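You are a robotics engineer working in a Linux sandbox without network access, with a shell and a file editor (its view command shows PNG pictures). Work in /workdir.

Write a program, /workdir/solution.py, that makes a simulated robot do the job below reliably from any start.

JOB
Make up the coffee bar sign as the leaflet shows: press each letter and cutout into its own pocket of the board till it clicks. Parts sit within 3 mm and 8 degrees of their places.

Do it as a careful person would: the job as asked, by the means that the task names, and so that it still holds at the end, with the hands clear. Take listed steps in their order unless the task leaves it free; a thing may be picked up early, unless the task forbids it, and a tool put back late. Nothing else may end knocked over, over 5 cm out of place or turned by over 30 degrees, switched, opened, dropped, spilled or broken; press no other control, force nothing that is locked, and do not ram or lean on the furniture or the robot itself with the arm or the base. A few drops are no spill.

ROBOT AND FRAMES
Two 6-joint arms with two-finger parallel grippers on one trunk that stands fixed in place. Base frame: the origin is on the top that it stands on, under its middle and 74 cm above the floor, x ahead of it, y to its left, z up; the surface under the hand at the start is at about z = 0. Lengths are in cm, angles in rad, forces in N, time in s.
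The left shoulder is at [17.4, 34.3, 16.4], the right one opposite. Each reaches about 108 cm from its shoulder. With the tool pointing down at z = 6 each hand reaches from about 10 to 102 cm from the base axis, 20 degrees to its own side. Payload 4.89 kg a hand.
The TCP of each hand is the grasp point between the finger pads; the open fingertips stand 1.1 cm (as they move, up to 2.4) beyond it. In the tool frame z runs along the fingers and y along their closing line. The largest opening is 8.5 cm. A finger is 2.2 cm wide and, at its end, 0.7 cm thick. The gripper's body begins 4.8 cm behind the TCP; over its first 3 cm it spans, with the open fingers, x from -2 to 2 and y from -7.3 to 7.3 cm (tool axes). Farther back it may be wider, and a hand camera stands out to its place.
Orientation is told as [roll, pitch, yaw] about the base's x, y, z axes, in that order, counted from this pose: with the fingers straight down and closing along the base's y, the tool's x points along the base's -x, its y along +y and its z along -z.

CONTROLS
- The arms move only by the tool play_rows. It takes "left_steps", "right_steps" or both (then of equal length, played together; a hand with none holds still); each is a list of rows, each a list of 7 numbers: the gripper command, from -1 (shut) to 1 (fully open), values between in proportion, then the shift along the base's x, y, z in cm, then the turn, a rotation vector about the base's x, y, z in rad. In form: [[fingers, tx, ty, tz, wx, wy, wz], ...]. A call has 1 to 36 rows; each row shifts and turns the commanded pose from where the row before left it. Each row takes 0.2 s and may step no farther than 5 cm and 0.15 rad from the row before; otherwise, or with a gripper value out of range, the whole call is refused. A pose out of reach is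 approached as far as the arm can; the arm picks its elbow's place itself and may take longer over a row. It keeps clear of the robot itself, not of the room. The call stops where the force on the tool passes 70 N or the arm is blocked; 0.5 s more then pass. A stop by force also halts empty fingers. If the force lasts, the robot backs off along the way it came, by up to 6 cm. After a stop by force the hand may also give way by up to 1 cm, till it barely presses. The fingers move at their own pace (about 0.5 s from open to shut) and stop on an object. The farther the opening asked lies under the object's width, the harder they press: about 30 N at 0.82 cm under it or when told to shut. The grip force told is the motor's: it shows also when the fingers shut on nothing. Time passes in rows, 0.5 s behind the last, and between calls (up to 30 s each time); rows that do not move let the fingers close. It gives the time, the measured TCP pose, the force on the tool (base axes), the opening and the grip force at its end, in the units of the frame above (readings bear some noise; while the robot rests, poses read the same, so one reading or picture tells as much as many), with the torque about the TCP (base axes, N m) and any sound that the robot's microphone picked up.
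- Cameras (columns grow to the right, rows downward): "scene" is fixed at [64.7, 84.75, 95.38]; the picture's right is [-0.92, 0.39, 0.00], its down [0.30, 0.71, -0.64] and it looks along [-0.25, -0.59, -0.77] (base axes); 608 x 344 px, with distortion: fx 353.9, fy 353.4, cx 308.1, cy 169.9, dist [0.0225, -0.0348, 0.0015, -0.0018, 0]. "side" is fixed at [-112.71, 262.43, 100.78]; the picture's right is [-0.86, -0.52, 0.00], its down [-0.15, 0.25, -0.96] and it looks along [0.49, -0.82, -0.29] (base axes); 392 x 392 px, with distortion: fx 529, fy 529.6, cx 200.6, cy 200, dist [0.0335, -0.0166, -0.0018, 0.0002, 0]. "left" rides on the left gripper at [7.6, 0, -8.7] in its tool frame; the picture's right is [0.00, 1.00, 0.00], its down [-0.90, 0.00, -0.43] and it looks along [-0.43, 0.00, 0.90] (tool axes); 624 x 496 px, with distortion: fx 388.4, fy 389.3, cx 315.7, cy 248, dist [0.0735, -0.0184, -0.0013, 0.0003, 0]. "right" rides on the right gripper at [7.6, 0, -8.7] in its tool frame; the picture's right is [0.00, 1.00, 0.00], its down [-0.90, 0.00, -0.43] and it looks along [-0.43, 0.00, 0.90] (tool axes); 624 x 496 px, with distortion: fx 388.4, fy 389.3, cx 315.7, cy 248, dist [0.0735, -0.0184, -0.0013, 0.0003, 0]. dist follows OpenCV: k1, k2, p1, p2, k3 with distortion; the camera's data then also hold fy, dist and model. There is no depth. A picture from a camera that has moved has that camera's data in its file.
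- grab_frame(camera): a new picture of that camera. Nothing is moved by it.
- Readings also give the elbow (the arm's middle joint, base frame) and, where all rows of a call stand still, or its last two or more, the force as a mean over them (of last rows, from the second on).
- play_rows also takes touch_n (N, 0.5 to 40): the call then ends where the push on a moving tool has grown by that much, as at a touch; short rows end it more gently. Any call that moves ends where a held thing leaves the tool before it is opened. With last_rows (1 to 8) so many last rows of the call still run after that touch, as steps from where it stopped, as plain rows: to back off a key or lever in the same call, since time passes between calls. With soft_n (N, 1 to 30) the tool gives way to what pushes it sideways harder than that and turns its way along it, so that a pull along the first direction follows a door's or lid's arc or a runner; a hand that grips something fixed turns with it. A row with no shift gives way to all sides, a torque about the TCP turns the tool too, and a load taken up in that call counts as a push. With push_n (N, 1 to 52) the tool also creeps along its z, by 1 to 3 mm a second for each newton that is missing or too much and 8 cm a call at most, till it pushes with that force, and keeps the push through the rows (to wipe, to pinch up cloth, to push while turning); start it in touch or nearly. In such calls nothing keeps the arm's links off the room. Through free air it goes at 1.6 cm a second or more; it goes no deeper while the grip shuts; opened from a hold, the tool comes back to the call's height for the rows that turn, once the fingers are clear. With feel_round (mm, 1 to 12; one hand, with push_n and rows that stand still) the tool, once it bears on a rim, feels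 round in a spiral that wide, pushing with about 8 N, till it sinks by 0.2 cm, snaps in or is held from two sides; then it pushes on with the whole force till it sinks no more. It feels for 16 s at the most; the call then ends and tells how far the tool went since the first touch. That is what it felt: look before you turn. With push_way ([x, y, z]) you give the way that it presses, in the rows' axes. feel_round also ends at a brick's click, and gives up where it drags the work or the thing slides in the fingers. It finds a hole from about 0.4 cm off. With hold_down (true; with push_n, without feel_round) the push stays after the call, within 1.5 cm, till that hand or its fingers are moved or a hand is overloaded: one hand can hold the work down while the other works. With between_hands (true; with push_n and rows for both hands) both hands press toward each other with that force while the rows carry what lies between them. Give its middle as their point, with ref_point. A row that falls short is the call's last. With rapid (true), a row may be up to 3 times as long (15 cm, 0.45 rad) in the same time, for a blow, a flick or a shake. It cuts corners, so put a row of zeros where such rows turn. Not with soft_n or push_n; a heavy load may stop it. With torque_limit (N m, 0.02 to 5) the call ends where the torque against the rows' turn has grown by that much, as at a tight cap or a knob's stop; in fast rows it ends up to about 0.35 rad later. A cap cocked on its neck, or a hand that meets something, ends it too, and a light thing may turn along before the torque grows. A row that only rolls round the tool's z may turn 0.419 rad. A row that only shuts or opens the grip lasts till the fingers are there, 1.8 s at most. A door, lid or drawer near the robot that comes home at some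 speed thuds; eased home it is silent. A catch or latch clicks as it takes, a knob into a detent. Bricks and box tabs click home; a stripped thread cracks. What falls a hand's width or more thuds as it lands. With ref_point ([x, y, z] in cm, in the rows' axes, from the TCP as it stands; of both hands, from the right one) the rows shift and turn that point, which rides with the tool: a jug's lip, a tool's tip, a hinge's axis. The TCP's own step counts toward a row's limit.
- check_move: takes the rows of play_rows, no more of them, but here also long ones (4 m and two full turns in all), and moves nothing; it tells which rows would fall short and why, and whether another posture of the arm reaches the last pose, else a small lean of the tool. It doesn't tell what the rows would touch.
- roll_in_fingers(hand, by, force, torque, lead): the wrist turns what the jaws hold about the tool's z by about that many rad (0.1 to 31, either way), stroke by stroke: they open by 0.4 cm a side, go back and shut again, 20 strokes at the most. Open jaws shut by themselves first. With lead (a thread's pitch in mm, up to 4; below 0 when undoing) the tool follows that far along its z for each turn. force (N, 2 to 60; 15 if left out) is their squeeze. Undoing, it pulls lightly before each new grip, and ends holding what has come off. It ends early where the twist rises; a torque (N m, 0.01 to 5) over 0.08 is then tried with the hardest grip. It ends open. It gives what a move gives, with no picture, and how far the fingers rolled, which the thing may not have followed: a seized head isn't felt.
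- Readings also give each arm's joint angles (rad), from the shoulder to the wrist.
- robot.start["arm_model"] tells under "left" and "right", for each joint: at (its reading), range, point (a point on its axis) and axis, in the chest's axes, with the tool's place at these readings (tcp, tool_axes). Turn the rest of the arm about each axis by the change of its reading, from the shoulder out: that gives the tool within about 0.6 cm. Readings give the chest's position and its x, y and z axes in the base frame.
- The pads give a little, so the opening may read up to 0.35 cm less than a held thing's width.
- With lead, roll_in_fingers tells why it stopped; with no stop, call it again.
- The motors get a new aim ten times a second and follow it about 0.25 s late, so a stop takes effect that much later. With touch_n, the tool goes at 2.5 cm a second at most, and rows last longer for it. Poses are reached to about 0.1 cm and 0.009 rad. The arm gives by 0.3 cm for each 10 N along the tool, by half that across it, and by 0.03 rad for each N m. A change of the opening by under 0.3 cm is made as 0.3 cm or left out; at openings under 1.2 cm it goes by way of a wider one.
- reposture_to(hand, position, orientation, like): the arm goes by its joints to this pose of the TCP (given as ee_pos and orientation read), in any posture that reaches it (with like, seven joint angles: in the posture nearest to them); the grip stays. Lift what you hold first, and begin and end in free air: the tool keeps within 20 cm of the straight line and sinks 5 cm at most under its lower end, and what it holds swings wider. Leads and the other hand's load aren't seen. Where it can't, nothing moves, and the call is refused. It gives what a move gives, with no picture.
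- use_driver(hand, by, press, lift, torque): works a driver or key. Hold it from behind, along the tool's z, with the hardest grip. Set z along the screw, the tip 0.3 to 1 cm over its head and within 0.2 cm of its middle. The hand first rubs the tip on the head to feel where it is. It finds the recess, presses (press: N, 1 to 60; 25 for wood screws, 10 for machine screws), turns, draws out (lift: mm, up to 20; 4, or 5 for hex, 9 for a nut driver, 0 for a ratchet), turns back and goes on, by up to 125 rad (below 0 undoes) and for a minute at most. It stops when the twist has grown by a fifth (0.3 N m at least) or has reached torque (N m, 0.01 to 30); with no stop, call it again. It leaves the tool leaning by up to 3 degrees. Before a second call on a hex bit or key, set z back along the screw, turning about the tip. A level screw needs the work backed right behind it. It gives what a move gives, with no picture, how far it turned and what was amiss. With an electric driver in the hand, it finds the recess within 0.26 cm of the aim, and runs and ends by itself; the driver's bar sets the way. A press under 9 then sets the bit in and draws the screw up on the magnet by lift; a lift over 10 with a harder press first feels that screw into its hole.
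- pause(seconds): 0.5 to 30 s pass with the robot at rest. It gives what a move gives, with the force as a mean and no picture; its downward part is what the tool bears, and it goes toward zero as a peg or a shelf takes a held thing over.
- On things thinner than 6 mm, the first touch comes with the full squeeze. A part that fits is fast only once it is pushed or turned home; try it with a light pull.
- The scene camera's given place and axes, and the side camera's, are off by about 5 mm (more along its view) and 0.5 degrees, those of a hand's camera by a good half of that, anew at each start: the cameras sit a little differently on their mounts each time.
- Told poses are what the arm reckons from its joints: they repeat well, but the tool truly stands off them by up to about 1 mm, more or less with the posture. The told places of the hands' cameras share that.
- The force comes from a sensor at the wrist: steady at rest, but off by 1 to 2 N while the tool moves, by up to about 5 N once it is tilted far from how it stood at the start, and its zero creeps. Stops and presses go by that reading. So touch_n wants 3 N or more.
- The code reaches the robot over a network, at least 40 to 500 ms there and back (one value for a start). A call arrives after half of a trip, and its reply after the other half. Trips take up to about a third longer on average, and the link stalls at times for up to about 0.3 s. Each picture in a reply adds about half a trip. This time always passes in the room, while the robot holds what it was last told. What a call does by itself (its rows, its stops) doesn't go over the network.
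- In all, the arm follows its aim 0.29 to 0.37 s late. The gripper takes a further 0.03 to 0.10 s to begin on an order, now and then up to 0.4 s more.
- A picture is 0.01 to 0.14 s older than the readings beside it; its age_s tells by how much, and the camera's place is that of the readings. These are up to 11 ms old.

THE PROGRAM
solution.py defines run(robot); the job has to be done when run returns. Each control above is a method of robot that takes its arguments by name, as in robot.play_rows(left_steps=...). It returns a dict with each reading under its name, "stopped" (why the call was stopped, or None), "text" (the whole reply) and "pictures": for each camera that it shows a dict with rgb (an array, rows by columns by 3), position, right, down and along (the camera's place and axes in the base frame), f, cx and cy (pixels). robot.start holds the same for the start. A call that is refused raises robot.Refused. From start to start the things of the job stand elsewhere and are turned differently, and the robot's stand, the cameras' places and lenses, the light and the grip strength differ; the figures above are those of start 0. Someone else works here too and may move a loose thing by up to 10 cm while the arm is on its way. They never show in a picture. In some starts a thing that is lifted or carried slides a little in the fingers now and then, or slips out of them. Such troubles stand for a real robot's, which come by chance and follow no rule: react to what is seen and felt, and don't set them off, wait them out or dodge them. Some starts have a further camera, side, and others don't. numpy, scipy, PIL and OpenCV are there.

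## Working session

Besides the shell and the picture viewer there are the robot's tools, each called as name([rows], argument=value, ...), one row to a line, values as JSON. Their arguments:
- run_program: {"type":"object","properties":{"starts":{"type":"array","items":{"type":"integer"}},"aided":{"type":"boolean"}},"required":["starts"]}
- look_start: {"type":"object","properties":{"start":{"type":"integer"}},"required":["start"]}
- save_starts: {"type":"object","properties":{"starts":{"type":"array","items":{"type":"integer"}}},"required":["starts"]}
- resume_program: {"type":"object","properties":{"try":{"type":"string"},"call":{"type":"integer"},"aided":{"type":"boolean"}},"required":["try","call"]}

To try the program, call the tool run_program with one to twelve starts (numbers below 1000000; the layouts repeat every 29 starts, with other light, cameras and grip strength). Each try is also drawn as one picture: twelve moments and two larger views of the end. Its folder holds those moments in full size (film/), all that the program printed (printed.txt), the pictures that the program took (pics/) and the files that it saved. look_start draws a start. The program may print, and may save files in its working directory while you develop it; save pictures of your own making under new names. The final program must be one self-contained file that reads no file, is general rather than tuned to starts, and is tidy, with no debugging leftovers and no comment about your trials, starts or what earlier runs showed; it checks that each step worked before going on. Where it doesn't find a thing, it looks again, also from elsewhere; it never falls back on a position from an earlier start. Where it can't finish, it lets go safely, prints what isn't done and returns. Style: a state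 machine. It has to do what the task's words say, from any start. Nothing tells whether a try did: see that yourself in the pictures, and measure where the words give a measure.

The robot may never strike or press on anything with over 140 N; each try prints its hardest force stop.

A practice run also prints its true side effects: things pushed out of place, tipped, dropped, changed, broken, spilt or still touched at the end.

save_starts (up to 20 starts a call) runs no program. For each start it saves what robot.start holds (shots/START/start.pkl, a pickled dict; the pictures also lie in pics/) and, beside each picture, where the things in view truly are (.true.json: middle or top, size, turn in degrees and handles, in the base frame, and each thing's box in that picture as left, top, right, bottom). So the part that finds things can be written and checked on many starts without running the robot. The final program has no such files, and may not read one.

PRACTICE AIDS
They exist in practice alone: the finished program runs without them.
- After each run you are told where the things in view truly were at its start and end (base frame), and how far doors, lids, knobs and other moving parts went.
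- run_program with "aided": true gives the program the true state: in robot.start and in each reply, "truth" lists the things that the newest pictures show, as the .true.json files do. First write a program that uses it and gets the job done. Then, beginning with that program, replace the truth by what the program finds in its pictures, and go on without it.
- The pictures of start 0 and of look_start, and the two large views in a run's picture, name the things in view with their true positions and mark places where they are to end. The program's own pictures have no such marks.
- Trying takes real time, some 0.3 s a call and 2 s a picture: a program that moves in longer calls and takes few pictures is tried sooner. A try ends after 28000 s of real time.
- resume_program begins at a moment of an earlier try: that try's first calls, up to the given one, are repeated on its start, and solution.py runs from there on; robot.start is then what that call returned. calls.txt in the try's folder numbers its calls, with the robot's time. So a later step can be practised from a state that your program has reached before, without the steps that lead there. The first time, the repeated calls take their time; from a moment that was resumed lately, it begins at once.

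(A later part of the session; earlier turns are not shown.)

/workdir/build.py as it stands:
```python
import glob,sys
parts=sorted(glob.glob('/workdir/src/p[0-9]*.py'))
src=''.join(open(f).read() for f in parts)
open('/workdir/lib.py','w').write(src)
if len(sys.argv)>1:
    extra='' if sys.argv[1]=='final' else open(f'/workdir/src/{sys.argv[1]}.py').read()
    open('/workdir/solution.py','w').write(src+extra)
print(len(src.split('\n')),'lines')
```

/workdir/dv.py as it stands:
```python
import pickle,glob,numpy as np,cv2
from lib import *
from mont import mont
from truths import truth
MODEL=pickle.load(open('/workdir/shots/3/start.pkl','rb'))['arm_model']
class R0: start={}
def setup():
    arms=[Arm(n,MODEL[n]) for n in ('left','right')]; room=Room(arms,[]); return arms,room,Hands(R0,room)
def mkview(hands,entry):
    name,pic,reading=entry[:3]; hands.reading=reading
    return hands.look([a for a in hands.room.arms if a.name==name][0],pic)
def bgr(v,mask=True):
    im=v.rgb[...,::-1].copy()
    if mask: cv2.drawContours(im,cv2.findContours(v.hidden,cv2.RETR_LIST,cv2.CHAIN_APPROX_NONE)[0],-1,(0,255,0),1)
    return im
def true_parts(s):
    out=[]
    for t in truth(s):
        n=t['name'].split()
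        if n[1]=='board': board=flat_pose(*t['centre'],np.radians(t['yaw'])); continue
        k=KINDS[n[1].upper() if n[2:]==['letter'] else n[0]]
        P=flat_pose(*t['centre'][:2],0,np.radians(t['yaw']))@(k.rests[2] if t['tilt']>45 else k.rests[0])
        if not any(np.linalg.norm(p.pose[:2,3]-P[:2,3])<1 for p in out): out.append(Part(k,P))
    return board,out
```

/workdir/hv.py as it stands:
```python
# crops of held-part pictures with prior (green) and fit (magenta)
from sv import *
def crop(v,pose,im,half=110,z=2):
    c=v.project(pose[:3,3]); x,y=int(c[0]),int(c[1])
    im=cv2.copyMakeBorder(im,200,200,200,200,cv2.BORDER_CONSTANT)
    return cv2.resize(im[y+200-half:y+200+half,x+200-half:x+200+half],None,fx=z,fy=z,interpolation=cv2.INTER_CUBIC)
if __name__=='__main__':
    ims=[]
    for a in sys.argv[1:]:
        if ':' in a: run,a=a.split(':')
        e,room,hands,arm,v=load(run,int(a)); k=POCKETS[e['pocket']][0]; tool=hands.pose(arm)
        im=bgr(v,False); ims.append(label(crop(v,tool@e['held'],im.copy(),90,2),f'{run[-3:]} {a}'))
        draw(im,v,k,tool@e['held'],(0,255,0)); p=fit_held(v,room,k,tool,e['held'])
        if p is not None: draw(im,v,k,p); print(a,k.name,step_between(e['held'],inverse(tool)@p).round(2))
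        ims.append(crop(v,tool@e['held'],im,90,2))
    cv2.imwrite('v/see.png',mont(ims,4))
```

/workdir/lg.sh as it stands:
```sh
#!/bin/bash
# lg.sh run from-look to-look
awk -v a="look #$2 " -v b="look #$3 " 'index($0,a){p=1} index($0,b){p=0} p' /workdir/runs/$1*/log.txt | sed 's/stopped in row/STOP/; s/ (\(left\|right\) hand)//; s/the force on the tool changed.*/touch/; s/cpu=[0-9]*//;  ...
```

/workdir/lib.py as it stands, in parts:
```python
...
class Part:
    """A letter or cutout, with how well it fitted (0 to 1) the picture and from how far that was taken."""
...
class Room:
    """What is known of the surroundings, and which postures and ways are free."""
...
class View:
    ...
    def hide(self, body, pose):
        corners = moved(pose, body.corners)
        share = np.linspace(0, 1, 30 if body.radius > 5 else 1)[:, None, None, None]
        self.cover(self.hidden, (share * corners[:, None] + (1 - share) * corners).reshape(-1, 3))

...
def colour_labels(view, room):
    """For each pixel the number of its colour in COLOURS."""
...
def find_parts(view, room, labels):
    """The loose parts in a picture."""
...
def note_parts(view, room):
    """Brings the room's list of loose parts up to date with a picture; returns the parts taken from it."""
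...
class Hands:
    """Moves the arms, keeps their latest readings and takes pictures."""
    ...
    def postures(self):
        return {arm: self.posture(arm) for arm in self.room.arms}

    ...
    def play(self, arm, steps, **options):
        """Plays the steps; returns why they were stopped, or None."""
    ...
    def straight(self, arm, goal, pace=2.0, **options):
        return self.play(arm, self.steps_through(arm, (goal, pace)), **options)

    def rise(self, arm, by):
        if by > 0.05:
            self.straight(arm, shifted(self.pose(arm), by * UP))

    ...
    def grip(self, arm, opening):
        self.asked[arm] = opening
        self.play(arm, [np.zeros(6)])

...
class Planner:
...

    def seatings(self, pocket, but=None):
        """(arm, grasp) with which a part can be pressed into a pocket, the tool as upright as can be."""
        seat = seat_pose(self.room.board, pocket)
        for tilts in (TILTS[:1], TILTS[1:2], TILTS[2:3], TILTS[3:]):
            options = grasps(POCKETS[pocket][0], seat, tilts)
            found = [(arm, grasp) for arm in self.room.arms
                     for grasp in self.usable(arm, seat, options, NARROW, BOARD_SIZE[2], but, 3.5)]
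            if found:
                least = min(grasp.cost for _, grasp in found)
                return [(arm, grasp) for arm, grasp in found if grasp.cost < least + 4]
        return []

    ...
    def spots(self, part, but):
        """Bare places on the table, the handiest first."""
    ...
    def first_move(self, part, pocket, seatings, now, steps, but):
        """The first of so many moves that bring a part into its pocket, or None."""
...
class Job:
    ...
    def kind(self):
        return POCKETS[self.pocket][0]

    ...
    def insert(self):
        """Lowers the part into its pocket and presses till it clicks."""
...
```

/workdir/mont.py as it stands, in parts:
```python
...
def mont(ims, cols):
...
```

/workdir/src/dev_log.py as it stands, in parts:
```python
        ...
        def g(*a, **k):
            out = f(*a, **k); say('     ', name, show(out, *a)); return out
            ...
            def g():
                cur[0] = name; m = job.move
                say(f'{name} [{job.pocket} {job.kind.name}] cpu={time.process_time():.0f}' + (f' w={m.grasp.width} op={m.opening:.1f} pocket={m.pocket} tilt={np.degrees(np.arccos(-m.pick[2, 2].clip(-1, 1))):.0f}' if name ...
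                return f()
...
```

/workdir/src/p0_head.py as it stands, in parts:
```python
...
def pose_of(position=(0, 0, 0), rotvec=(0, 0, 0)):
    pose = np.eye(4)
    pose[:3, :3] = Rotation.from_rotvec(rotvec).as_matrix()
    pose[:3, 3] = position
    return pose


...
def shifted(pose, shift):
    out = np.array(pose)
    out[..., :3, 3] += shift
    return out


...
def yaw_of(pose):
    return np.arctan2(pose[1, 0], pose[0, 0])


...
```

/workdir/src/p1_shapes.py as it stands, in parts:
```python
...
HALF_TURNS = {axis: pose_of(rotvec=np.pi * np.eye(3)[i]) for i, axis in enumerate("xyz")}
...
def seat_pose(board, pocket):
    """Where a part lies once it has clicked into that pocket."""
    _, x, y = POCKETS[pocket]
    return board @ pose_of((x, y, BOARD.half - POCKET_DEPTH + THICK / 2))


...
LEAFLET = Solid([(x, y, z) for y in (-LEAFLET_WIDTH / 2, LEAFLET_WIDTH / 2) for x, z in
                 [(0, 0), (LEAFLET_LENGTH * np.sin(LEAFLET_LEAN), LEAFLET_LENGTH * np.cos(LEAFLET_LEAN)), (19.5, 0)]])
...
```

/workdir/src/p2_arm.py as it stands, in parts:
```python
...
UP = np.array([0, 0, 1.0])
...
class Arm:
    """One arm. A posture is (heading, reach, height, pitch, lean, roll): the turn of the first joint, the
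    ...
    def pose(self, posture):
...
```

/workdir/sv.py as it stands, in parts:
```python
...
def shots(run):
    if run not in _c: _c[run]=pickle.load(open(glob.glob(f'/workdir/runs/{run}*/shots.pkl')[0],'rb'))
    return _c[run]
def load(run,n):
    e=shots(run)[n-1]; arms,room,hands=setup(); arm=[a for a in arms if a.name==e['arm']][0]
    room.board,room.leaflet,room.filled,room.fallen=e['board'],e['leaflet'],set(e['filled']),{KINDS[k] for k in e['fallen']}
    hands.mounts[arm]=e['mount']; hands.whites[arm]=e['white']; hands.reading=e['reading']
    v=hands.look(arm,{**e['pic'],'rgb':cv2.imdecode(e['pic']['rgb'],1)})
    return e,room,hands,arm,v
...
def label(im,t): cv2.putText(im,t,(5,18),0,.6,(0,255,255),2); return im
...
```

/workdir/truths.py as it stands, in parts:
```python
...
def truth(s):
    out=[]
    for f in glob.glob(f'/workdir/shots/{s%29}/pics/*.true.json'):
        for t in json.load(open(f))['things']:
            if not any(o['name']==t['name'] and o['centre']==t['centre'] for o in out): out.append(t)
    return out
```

```bash
cd /workdir && ./lg.sh 014_start126 50 78 150 | grep -v "^approach\|fit_held\|near fit\|^carry\|play . n=[123] " | head -75; echo ......; ./lg.sh 014_start126 107 116 150 | grep -v "^approach" | tail -22
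```

```text
   look #50 right
      note_parts saucer:0.78@[50.5,10.9]z[-0.0,1.0,-0.0,0.5]
take [10 saucer]  w=5.6 op=7.4 pocket=None tilt=0
   play r n=16 {'touch_n': 6} t=404.3 at [50.48,10.82,2.89] F=[-0.3,0.4,-0.1] op=7.4  
   look #51 right
set_down [10 saucer] 
   look #52 right
      note_parts 
   play r n=15 {'touch_n': 4} t=414.2 at [47.88,8.98,3.09] F=[-0.1,-0.1,-0.3] op=5.59  
   look #53 right
      note_parts saucer:0.80@[47.8,9.0]z[-0.0,1.0,-0.0,0.5]
take [10 saucer]  w=5.6 op=7.4 pocket=None tilt=0
   play r n=15 {'touch_n': 6} t=424.6 at [47.78,8.95,2.85] F=[0.0,-0.1,-0.2] op=7.45  
   look #54 right
set_down [10 saucer] 
   look #55 right
      note_parts 
   play r n=15 {'touch_n': 4} t=434.6 at [47.88,9.06,3.09] F=[-0.2,-0.1,-0.6] op=5.59  
   look #56 right
      note_parts saucer:0.80@[47.7,8.9]z[-0.0,1.0,-0.0,0.5]
take [10 saucer]  w=5.6 op=7.4 pocket=None tilt=0
   play r n=15 {'touch_n': 6} t=445.9 at [47.65,8.93,2.84] F=[-0.4,0.1,-0.4] op=7.45  
   look #57 right
set_down [10 saucer] 
   look #58 right
      note_parts 
   play r n=15 {'touch_n': 4} t=456.0 at [47.94,9.11,3.09] F=[0.0,0.4,-0.7] op=5.56  
   look #59 right
      note_parts saucer:0.81@[47.9,8.9]z[0.0,1.0,-0.0,0.5]
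take [10 saucer]  w=5.6 op=7.4 pocket=None tilt=0
   play r n=14 {'touch_n': 6} t=467.2 at [47.9,8.94,2.82] F=[-0.2,0.0,-0.4] op=7.45  
   look #60 right
set_down [10 saucer] 
   look #61 right
      note_parts 
   play r n=15 {'touch_n': 4} t=477.2 at [47.83,9.17,3.13] F=[-0.2,-0.4,-0.5] op=5.59  
   look #62 right
      note_parts saucer:0.81@[47.6,9.0]z[-0.0,1.0,0.0,0.5]
   play r n=14  t=487.7 at [43.94,-28.64,51.95] F=[-0.1,0.3,-0.7] op=7.48  
   play l n=12  t=491.5 at [48.33,10.41,9.45] F=[2.7,0.4,2.1] op=7.4  
   look #63 left
      note_parts steam:0.86@[38.6,0.3] bean:0.70@[21.3,-0.8]
   look #64 left
      note_parts steam:0.85@[38.6,0.3] bean:0.71@[21.2,-0.8] saucer:0.69@[47.6,9.1]z[0.0,1.0,-0.0,0.5]
   play l n=9  t=499.2 at [47.67,9.1,9.73] F=[-0.5,0.2,-0.1] op=7.4  
   look #65 left
      note_parts saucer:0.77@[47.6,9.0]z[-0.0,1.0,-0.0,0.5]
take [10 saucer]  w=5.6 op=7.4 pocket=None tilt=0
   play l n=15 {'touch_n': 6} t=505.1 at [47.58,8.95,2.89] F=[-0.4,0.0,0.7] op=7.4  
   look #66 left
set_down [10 saucer] 
   look #67 left
      note_parts 
   play l n=14 {'touch_n': 4} t=515.2 at [47.83,8.95,3.21] F=[-0.2,0.1,0.4] op=5.59  
   look #68 left
      note_parts saucer:0.75@[47.8,8.9]z[-0.0,1.0,0.0,0.5]
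take [10 saucer]  w=5.6 op=7.4 pocket=None tilt=0
   play l n=14 {'touch_n': 6} t=526.2 at [47.8,8.87,2.86] F=[-0.5,0.1,0.2] op=7.45  
   look #69 left
set_down [10 saucer] 
   look #70 left
      note_parts 
   play l n=15 {'touch_n': 4} t=536.3 at [47.98,9.01,3.14] F=[0.0,0.7,0.8] op=5.59  
   play l n=8  t=542.3 at [48.9,10.63,9.27] F=[2.7,-0.3,0.7] op=7.48  
   look #71 left
      note_parts steam:0.85@[38.6,0.3] bean:0.69@[21.3,-0.8] saucer:0.73@[47.8,9.0]z[-0.0,1.0,-0.0,0.5]
!!! SETBACK saucer the part could not be made out
choose [10 saucer] 
   play l n=9  t=549.0 at [47.81,8.92,9.85] F=[0.0,0.1,-0.1] op=7.48  
   look #72 left
      note_parts saucer:0.78@[47.8,8.9]z[-0.0,1.0,0.0,0.5]
take [10 saucer]  w=5.6 op=7.4 pocket=None tilt=0
   play l n=15 {'touch_n': 6} t=554.7 at [47.82,8.87,2.9] F=[-0.7,0.4,0.8] op=7.48  
   look #73 left
set_down [10 saucer] 
......
   play r n=2  t=781.8 at [12.06,-55.1,9.86] F=[-1.5,1.2,-1.5] op=3.25  
   look #109 right
      note_parts 
   play r n=2  t=784.8 at [12.04,-55.11,9.98] F=[-1.6,1.3,-1.5] op=3.25  
   look #110 right
      note_parts 
   play r n=2  t=787.4 at [12.11,-55.2,9.98] F=[-1.8,1.2,-1.2] op=3.25  
   look #111 right
      note_parts 
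   play r n=2  t=790.2 at [12.11,-55.03,9.89] F=[-1.9,1.0,-1.4] op=3.25  
   look #112 right
      note_parts 
   play r n=2  t=793.1 at [12.03,-55.13,9.95] F=[-1.9,1.2,-1.5] op=3.25  
   look #113 right
      note_parts 
   play r n=2  t=795.9 at [12.15,-55.15,9.95] F=[-2.1,1.5,-1.2] op=3.25  
   look #114 right
      note_parts 
   play r n=2  t=798.6 at [12.09,-55.06,9.95] F=[-2.1,1.2,-1.5] op=3.25  
   look #115 right
      note_parts 
   play r n=2  t=801.2 at [12.01,-55.13,9.92] F=[-1.7,1.3,-1.6] op=3.25  
```

```bash
cd /workdir && cat > dbg1.py <<'EOF'
from sv import *
import time
for run,n in (('014_start126',53),('014_start116',54)):
    e,room,hands,arm,v=load(run,n)
    for m in range(1,n+1):
        e2,r2,h2,a2,v2=load(run,m) if m<12 else (None,)*5
        if e2 is not None:
            r2.board,r2.leaflet=room.board,room.leaflet; v2.hide(LEAFLET,room.leaflet); note_parts(v2,room)
    note_parts(v,room); room.right_wall=room.board[1,3]-70
    print(run,[(p.kind.name,p.pose[:2,3].round(1).tolist()) for p in room.loose], room.board[:2,3].round(1), yaw_of(room.board))
    pl=Planner(room); part=[p for p in room.loose if p.kind.name=='saucer'][0]; now=hands.postures(); S=pl.seatings(10)
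    print('seatings',[(a.name,g.cost) for a,g in S])
    for it in range(3):
        for steps in (1,2,3,4):
            t=time.time(); m=pl.first_move(part,10,S,now,steps,room.loose[[p.kind.name for p in room.loose].index('saucer')])
            if m: print(it,steps,m.arm.name,'goal',m.goal[:3,3].round(1),m.goal[2,:3].round(1),'yaw',round(yaw_of(m.goal),2),'from',round(yaw_of(part.pose),2),round(time.time()-t,1)); break
        part=Part(part.kind,m.goal)
    print('spots',[s[:2].round().tolist() for s in pl.spots(part,None)[:12]])
EOF
python dbg1.py; python sv.py 014_start126:63 71 108 109
```

```text
014_start126 [('steam', [38.5, 0.3]), ('saucer', [30.5, 22.6]), ('steam', [11.8, -53.7]), ('steam', [37.7, -69.4]), ('bean', [25.5, -35.5]), ('bean', [21.0, -0.7]), ('saucer', [47.8, 9.0])] [ 30.9 -17.8] -0.031923677046231634
seatings [('left', 0.0), ('left', 0.0), ('right', 0.0), ('right', 0.0)]
0 2 right goal [30.  12.2  1. ] [0. 0. 1.] yaw 2.09 from 1.41 0.3
1 1 right goal [ 38.8 -27.1   2.2] [0. 0. 1.] yaw -0.03 from 2.09 0.0
2 1 right goal [ 38.8 -27.1   2.2] [0. 0. 1.] yaw -0.03 from -0.03 0.0
spots [[39.0, -42.0], [48.0, -39.0], [45.0, -48.0], [36.0, -51.0], [54.0, -15.0], [30.0, 9.0], [33.0, -36.0], [42.0, -57.0], [54.0, -24.0], [30.0, 0.0], [54.0, -3.0], [21.0, 12.0]]
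014_start116 [('steam', [41.6, -28.4]), ('steam', [41.5, -14.4]), ('bean', [16.9, 16.2]), ('steam', [54.0, 38.9]), ('bean', [54.6, 28.4]), ('saucer', [48.0, 49.3])] [34.7 18.9] -1.455479828708651
seatings [('left', 0.0), ('left', 0.0), ('right', 0.0), ('right', 0.0)]
0 3 left goal [48.  48.9  0.6] [0. 1. 0.] yaw 3.14 from -3.14 0.5
1 2 left goal [48.  48.9  1. ] [0. 0. 1.] yaw 2.09 from 3.14 0.1
2 1 left goal [26.6  9.7  2.2] [0. 0. 1.] yaw -1.46 from 2.09 0.0
spots [[15.0, 4.0], [30.0, -8.0], [18.0, -8.0], [24.0, -14.0], [39.0, -5.0], [48.0, -5.0], [30.0, -20.0], [33.0, 46.0], [12.0, -14.0], [51.0, 22.0], [33.0, 55.0], [18.0, -20.0]]
63 steam 0.86 [38.6  0.3  0.9] [-0. -0.  1.]
63 bean 0.7 [21.3 -0.8  0.9] [-0. -0.  1.]
63 saucer 0.63 [47.7  9.1  0.6] [-0.  1. -0.]
71 steam 0.85 [38.6  0.3  0.9] [-0. -0.  1.]
71 bean 0.69 [21.3 -0.8  0.9] [-0. -0.  1.]
71 saucer 0.73 [47.8  9.   0.5] [-0.  1. -0.]
108 steam 0.57 [ 11.8 -54.1   0.9] [0. 0. 1.]
108 bean 0.42 [ 26.  -34.7   0.9] [-0.  0.  1.]
109 steam 0.57 [ 11.9 -54.2   0.9] [0. 0. 1.]
109 bean 0.43 [ 26.3 -33.9   1. ] [-0. -0.  1.]
```

View /workdir/v/see.png

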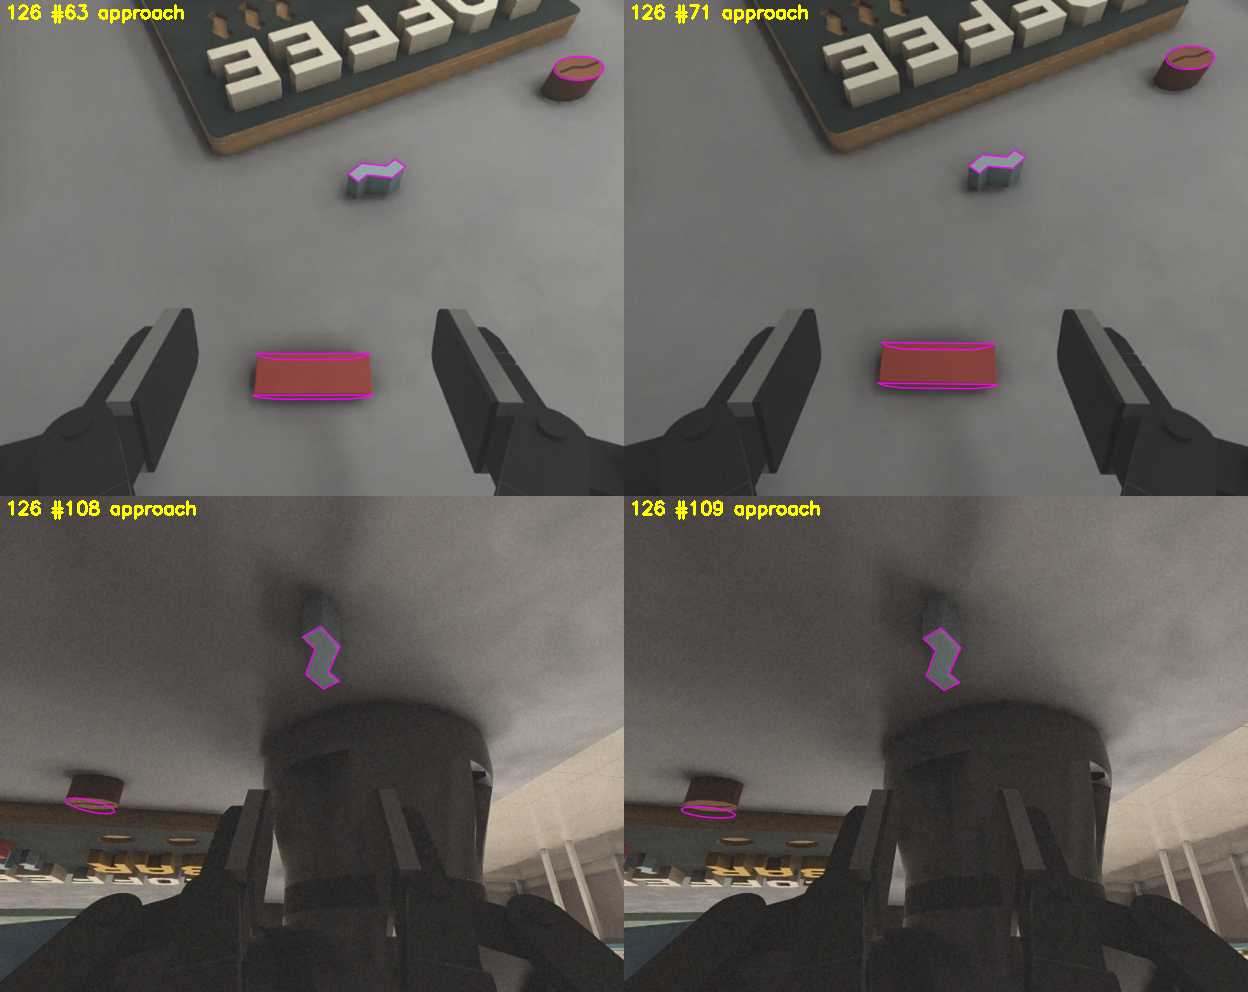

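```bash
cd /workdir && grep -n "50[0-9]\.[0-9] s" runs/014_start127/calls.txt; python - <<'EOF'
import sys; sys.path.insert(0,'/workdir')
from sv import *
e,room,hands,arm,v=load('014_start127',63); print(repr(room.board[:2,3]),yaw_of(room.board)); print(hands.pose(arm).round(2))
e,room,hands,arm,v=load('014_start127',62); print(hands.pose(arm).round(3)); print(seat_pose(room.board,10).round(2))
EOF
grep -h -A8 "^press_home" runs/01[04]*/log.txt | grep "^press_home\|push_n" | cut -c1-170
```

```text
288:288 500.7 s play_rows
289:289 501.7 s play_rows
290:290 502.9 s play_rows
291:291 504.7 s play_rows
292:292 504.9 s grab_frame
293:293 506.8 s play_rows
294:294 507.0 s grab_frame
295:295 509.2 s play_rows
296:296 509.4 s grab_frame
array([22.08379605, 16.65676572]) 3.1366441123992996
[[ 0.   -1.    0.   13.89]
 [-1.   -0.   -0.   24.6 ]
 [ 0.   -0.   -1.   22.23]
 [ 0.    0.    0.    1.  ]]
[[-3.000e-03 -1.000e+00 -2.000e-03  1.388e+01]
 [-9.670e-01  2.000e-03  2.550e-01  2.494e+01]
 [-2.550e-01  3.000e-03 -9.670e-01  7.440e+00]
 [ 0.000e+00  0.000e+00  0.000e+00  1.000e+00]]
[[-1.   -0.    0.   13.9 ]
 [ 0.   -1.    0.   25.84]
 [ 0.    0.    1.    2.25]
 [ 0.    0.    0.    1.  ]]
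press_home [8 R] cpu=32
   play r n=6 {'push_n': 32.0, 'push_way': [0, 0, -1]} t=421.6 at [35.81, 3.24, 5.53] F=[-4.0, -2.6, 30.7] op=2.76  snap
press_home [10 saucer] cpu=35
   play l n=6 {'push_n': 32.0, 'push_way': [0, 0, -1]} t=513.9 at [27.58, -8.12, 5.48] F=[-3.8, 2.6, 28.6] op=3.72  snap
press_home [8 R] cpu=17
   play l n=6 {'push_n': 32.0, 'push_way': [0, 0, -1]} t=313.2 at [34.18, 21.83, 5.58] F=[-3.3, 4.8, 34.5] op=2.76  snap
press_home [11 steam] cpu=66
   play l n=6 {'push_n': 32.0, 'push_way': [0, 0, -1]} t=703.6 at [35.51, 13.4, 5.62] F=[-4.1, 2.7, 31.4] op=1.64  snap
press_home [10 saucer] cpu=66
   play l n=6 {'push_n': 32.0, 'push_way': [0, 0, -1]} t=702.8 at [38.67, -26.93, 5.46] F=[-3.8, 6.9, 32.2] op=3.67  snap
press_home [10 saucer] cpu=33
   play l n=6 {'push_n': 32.0, 'push_way': [0, 0, -1]} t=500.7 at [14.14, 24.7, 5.35] F=[-0.3, 2.2, 31.6] op=3.6  
press_home [12 steam] cpu=43
   play l n=6 {'push_n': 32.0, 'push_way': [0, 0, -1]} t=623.1 at [14.08, 16.69, 5.62] F=[-5.7, 3.7, 33.2] op=1.67  
press_home [12 steam] cpu=157
press_home [12 steam] cpu=157
press_home [12 steam] cpu=158
press_home [12 steam] cpu=159
press_home [8 R] cpu=24
   play l n=6 {'push_n': 32.0, 'push_way': [0, 0, -1]} t=408.0 at [19.04, -3.74, 5.52] F=[-3.8, 7.0, 32.6] op=2.89  snap
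press_home [10 saucer] cpu=38
   play r n=6 {'push_n': 32.0, 'push_way': [0, 0, -1]} t=571.2 at [26.65, 7.88, 5.42] F=[-6.5, -5.4, 32.5] op=3.68  snap
```

```bash
cd /workdir && cat > src/dev_probe.py <<'EOF'


def run(robot):
    import pickle
    model = pickle.load(open('/workdir/shots/3/start.pkl', 'rb'))['arm_model']
    arms = [Arm(n, model[n]) for n in ('left', 'right')]; room = Room(arms, []); h = Hands(robot, room); a = arms[0]
    def show(t):
        r = h.reading; print(t, np.round(r['left_ee_pos'], 2), np.round(r['left_force'], 1), r['left_opening'], (r['stopped'] or '')[:50], r.get('heard'))
    h.asked[a] = 3.8
    p = h.pose(a); p[:3, 3] = (13.9, 26.2, 7); h.straight(a, p); show('above')
    h.straight(a, shifted(p, -1.9 * UP), 0.2, touch_n=4); show('touch')
    for f in (15, 25, 35, 45):
        h.play(a, [np.zeros(6)] * 6, push_n=f, push_way=[0, 0, -1]); show(f'push {f}')
    h.rise(a, 3); show('up')
    h.grip(a, 6.4)
    p[:3, 3] = (13.9, 25.2, 6.5); h.straight(a, p); h.straight(a, shifted(p, -2.1 * UP), 0.3, touch_n=4); show('down')
    h.grip(a, 0); show('grip')
    for i in range(14):
        h.play(a, [(0, 0, 0.05, 0, 0, 0), np.zeros(6), np.zeros(6)]); show('pull')
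    h.play(a, [(0, 0, -0.1, 0, 0, 0)] * 12, touch_n=4); show('touch')
    for f in (8, 12, 16, 20, 25):
        h.play(a, [np.zeros(6)] * 4, push_n=f, push_way=[0, 0, -1]); show(f'push {f}')
    h.grip(a, 6.4); show('open')
EOF
python build.py dev_probe
```

```text
1838 lines
```

resume_program(try="014_start127", call=290)

```text
start 127: the program ran to its end; ended at 555 s after 32 calls; force stops 1, the hardest at 70 N; side effects: none; picture: runs/015_start127/film.png
truly, at the start (base frame, cm): sign board middle [22.0, 16.8, 0.9], turned 180.0 degrees; cream c letter middle [35.4, 61.3, 1.0], turned -28.0 degrees; cream o letter middle [41.2, -0.8, 1.0], turned 48.0 degrees; cream f letter middle [48.6, -12.2, 1.0], turned 135.0 degrees; cream f letter middle [12.7, 56.2, 1.0], turned -12.0 degrees; cream e letter middle [30.6, 52.5, 1.0], turned -101.0 degrees; cream e letter middle [21.5, 38.1, 1.0], turned -154.0 degrees; yellow b letter middle [34.4, -11.6, 1.0], turned -93.0 degrees; yellow a letter middle [28.9, -25.7, 1.0], turned 66.0 degrees; yellow r letter middle [17.4, -1.1, 1.0], turned -160.0 degrees; cup cutout middle [42.9, 43.3, 1.0], turned -91.0 degrees; saucer cutout middle [39.8, 34.2, 0.6], turned -124.0 degrees; steam cutout middle [8.8, -6.2, 1.0], turned -84.0 degrees; steam cutout middle [26.1, 0.7, 1.0], turned -61.0 degrees; steam cutout middle [21.6, 71.2, 1.0], turned -30.0 degrees; bean cutout middle [47.3, 68.4, 1.0], turned -72.0 degrees
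truly, at the end (base frame, cm): sign board middle [22.0, 16.8, 0.9], turned 180.0 degrees; cream c letter middle [33.5, 9.5, 2.3], turned 180.0 degrees; cream o letter middle [28.9, 9.5, 2.3], turned 0.0 degrees; cream f letter middle [24.3, 9.5, 2.3], turned 179.0 degrees; cream f letter middle [19.7, 9.6, 2.3], turned 179.0 degrees; cream e letter middle [15.1, 9.6, 2.3], turned 179.0 degrees; cream e letter middle [10.5, 9.6, 2.3], turned -180.0 degrees; yellow b letter middle [33.5, 17.1, 2.3], turned 179.0 degrees; yellow a letter middle [28.9, 17.1, 2.3], turned 180.0 degrees; yellow r letter middle [24.4, 17.1, 2.3], turned 179.0 degrees; cup cutout middle [13.3, 22.6, 2.3], turned 179.0 degrees; saucer cutout middle [13.9, 25.9, 2.3], turned -1.0 degrees; steam cutout middle [8.8, -6.2, 1.0], turned -84.0 degrees; steam cutout middle [26.1, 0.7, 1.0], turned -61.0 degrees; steam cutout middle [21.6, 71.2, 1.0], turned -30.0 degrees; bean cutout middle [47.3, 68.4, 1.0], turned -72.0 degrees
above [13.9  26.16  6.97] [ 0.  -0.4  0.4] 3.81  None
touch [13.91 26.17  5.68] [-0.4 -0.6  1.6] 3.81 stopped in row 9 (left hand): the force on the too None
push 15 [13.99 26.09  5.63] [-1.4  0.5 15. ] 4.0  None
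push 25 [14.08 26.04  5.65] [-1.   2.  27.2] 3.6  None
push 35 [14.11 26.    5.63] [-0.8  3.3 35.4] 3.69  None
push 45 [14.15 25.88  5.62] [-6.1  2.9 50.8] 3.63  None
up [13.87 26.22  7.01] [ 0.2 -0.3  0.1] 3.81 stopped in row 2 (left hand): the held thing left  None
down [13.81 25.19  4.39] [ 0.  -0.3  0.1] 6.39  None
grip [13.84 25.18  4.4 ] [ 0.3 -0.4  0.3] 5.61  None
pull [13.84 25.18  4.4 ] [ 0.1 -0.3  0.2] 5.61  None
pull [13.84 25.18  4.48] [ 0.5 -0.6  0.3] 5.61  None
pull [13.84 25.18  4.48] [ 0.4 -0.4  0.5] 5.61  None
pull [13.84 25.18  4.58] [-0.2 -0.1  0.2] 5.61  None
pull [13.85 25.18  4.68] [ 0.1 -0.5 -0.1] 5.61  None
pull [13.84 25.18  4.68] [-0.3 -0.2 -0.2] 5.61  None
pull [13.84 25.18  4.77] [ 0.1 -0.5  0.2] 5.61  None
pull [13.84 25.18  4.77] [ 0.1 -0.4  0.3] 5.61  None
pull [13.83 25.18  4.87] [ 0.2 -0.5 -0.1] 5.61  None
pull [13.83 25.18  4.87] [ 0.5 -0.4  0.1] 5.61  None
pull [13.86 25.18  4.98] [ 0.2 -0.5 -0.2] 5.61  None
pull [13.86 25.18  4.98] [ 0.3 -0.5 -0.3] 5.61  None
pull [13.83 25.19  5.07] [ 0.1 -0.6 -0.3] 5.61  None
pull [13.83 25.19  5.07] [ 0.1 -0.4 -0.5] 5.61  None
touch [13.86 25.15  4.39] [ 0.1 -0.7  0.9] 5.61 stopped in row 10 (left hand): the force on the to None
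push 8 [13.86 25.14  4.38] [ 1.7 -0.3  7.1] 5.61  None
push 12 [13.87 25.13  4.36] [1.5 0.6 9.8] 5.61  None
push 16 [13.86 25.1   4.34] [-0.7  1.  16.3] 5.61  None
push 20 [13.87 25.11  4.13] [-2.8 -1.  15.5] 5.61  None
push 25 [13.87 25.1   4.01] [-4.5  0.6 23.8] 5.61  None
open [13.87 25.1   4.01] [-0.1 -0.4  0.5] 6.48  None
```

```bash
cd /workdir && cat truths.py; cat > dbg2.py <<'EOF'
from sv import *
for run,s in (('010_start119',119),('014_start133',133),('014_start127',127),('014_start126',126),('014_start116',116)):
    ts=[t for t in truth(s%29) if 'saucer' in t['name']]
    print(run,ts[:1])
    if not ts: continue
    y=np.radians(ts[0]['yaw']); x=np.array([np.cos(y),np.sin(y),0]); R=np.c_[x,UP,np.cross(x,UP)]
    arms,room,hands=setup(); H=None
    for e in shots(run):
        if e['pocket']!=10: continue
        hands.reading=e['reading']; T=hands.pose([a for a in arms if a.name==e['arm']][0])[:3,:3]
        if e['state']=='take': H=T.T@R; last=e['n']
        if e['state'] in('set_down','align'): R=T@H; print('  ',e['n'],e['state'],'z row',R[2].round(1),'yaw',np.degrees(np.arctan2(R[1,0],R[0,0])).round(),'board',np.degrees(yaw_of(e['board'])).round())
EOF
python dbg2.py
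```

```text
import json,glob,numpy as np
def truth(s):
    out=[]
    for f in glob.glob(f'/workdir/shots/{s%29}/pics/*.true.json'):
        for t in json.load(open(f))['things']:
            if not any(o['name']==t['name'] and o['centre']==t['centre'] for o in out): out.append(t)
    return out
010_start119 [{'name': 'saucer cutout', 'centre': [6.9, 16.4, 0.6], 'size': [5.6, 1.2, 1.9], 'yaw': 35.0, 'tilt': 90, 'foot_top_z': [0.0, 1.2], 'box': [137, 285, 151, 302]}]
   59 set_down z row [0. 0. 1.] yaw 89.0 board -90.0
   62 align z row [0. 0. 1.] yaw -90.0 board -90.0
014_start133 [{'name': 'saucer cutout', 'centre': [19.3, 23.0, 0.6], 'size': [5.6, 1.2, 1.9], 'yaw': -21.0, 'tilt': 90, 'foot_top_z': [0.0, 1.2], 'box': [79, 202, 92, 215]}]
   52 set_down z row [ 0.  1. -0.] yaw 1.0 board 92.0
   56 set_down z row [ 0.  1. -0.] yaw 1.0 board 92.0
   62 set_down z row [-0.  0.  1.] yaw 31.0 board 92.0
   65 align z row [-0.  0.  1.] yaw 93.0 board 92.0
014_start127 [{'name': 'saucer cutout', 'centre': [39.8, 34.2, 0.6], 'size': [5.6, 1.2, 1.9], 'yaw': -124.0, 'tilt': 90, 'foot_top_z': [0.0, 1.2], 'box': [138, 225, 160, 237]}]
   56 set_down z row [-0.  1.  0.] yaw -120.0 board 180.0
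   59 set_down z row [-0.  0. -1.] yaw 0.0 board 180.0
   62 align z row [-0.  0. -1.] yaw 0.0 board 180.0
014_start126 [{'name': 'saucer cutout', 'centre': [50.6, 10.9, 0.6], 'size': [5.6, 1.2, 1.9], 'yaw': 150.0, 'tilt': 90, 'foot_top_z': [0.0, 1.2], 'box': [97, 235, 113, 249]}]
   52 set_down z row [-0.  1. -0.] yaw 150.0 board -2.0
   55 set_down z row [ 0.  1. -0.] yaw 151.0 board -2.0
   58 set_down z row [ 0.  1. -0.] yaw 154.0 board -2.0
   61 set_down z row [0. 1. 0.] yaw 150.0 board -2.0
   67 set_down z row [0. 1. 0.] yaw 148.0 board -2.0
   70 set_down z row [0. 1. 0.] yaw 149.0 board -2.0
   74 set_down z row [0. 1. 0.] yaw 149.0 board -2.0
   98 set_down z row [-0.1 -0.   1. ] yaw 61.0 board -2.0
   101 align z row [-0.1  0.   1. ] yaw -1.0 board -2.0
014_start116 [{'name': 'saucer cutout', 'centre': [60.3, 36.5, 0.6], 'size': [5.6, 1.2, 1.9], 'yaw': 143.0, 'tilt': 90, 'foot_top_z': [0.0, 1.2]}]
   49 set_down z row [-0.  1.  0.] yaw -180.0 board -83.0
   53 set_down z row [-0.  1.  0.] yaw 180.0 board -83.0
   57 set_down z row [-0.  1.  0.] yaw 179.0 board -83.0
   60 set_down z row [-0.  1.  0.] yaw 179.0 board -83.0
   67 set_down z row [-0.  1.  0.] yaw 179.0 board -83.0
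   79 set_down z row [-0.  1.  0.] yaw 179.0 board -83.0
   89 set_down z row [-0.  1.  0.] yaw 175.0 board -83.0
   93 set_down z row [-0.  1.  0.] yaw 176.0 board -83.0
```

```bash
cd /workdir && cat > dbg3.py <<'EOF'
from hv import *
ims=[]
for run,ns in (('014_start127',(60,61)),('014_start133',(63,64)),('014_start126',(99,100)),('010_start119',(60,61)),('014_start127',(52,58)),('014_start133',(51,61))):
    for n in ns:
        e,room,hands,arm,v=load(run,n)
        ps=[p for p in find_parts(v,room,colour_labels(v,room)) if p.kind.name=='saucer']
        P=ps[0].pose if ps else e['part']
        h=int(3.6*v.focal[0]/np.linalg.norm(P[:3,3]-v.eye)); c=crop(v,P,bgr(v,False),h,1); c=cv2.resize(c,(380,380),interpolation=cv2.INTER_CUBIC)[60:320]
        c=np.clip(c*(170/np.percentile(c,90)),0,255).astype(np.uint8)
        ims.append(label(c,f'{run[-3:]} {n}'))
cv2.imwrite('v/see.png',mont(ims,4))
EOF
python dbg3.py
```

```text
(no output)
```

View /workdir/v/see.png

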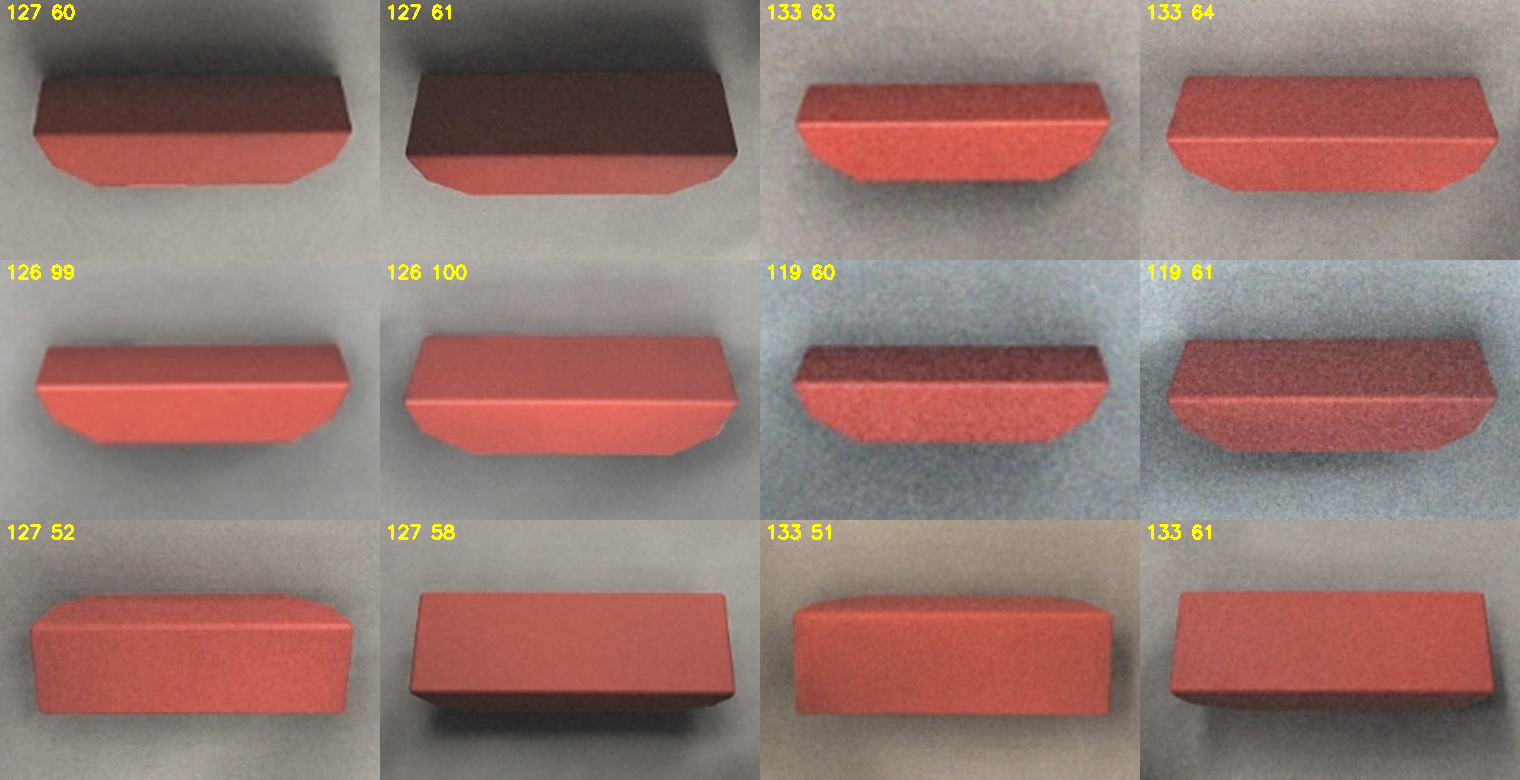

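```bash
cd /workdir && cat > dbg3.py <<'EOF'
from hv import *
ims=[]
for run,s,ns in (('014_start127',127,(58,)),('014_start133',133,(61,)),('014_start126',126,(97,)),('010_start119',119,(58,))):
    y=np.radians([t for t in truth(s%29) if 'saucer' in t['name']][0]['yaw']); x=np.array([np.cos(y),np.sin(y),0]); R=np.c_[x,UP,np.cross(x,UP)]
    arms,room,hands=setup(); Rs={}
    for e in shots(run):
        if e['pocket']!=10: continue
        hands.reading=e['reading']; T=hands.pose([a for a in arms if a.name==e['arm']][0])[:3,:3]
        if e['state']=='take': H=T.T@R; Rs[e['n']]=R
        if e['state'] in('set_down','align'): R=T@H
    for n in ns:
        e,room,hands,arm,v=load(run,n); P=e['part'].copy()
        if P[:3,2]@Rs[n][:,2]<0: P=P@HALF_TURNS['y']
        im=bgr(v,False)
        for cx,cz in ((-2.8,.95),(2.8,.95),(-2.8,-.95),(2.8,-.95)):
            Q=P@pose_of((cx,.6,cz)); c=crop(v,Q,im,20,9)[:270]
            c=crop(v,Q,im,20,9)[45:315]
            c=np.clip(c*(190/np.percentile(c,95)),0,255).astype(np.uint8)
            ims.append(label(c,f'{run[-3:]} {n} '+('FRONT' if cz>0 else 'back')))
cv2.imwrite('v/see.png',mont(ims,4))
EOF
python dbg3.py
```

```text
(no output)
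```

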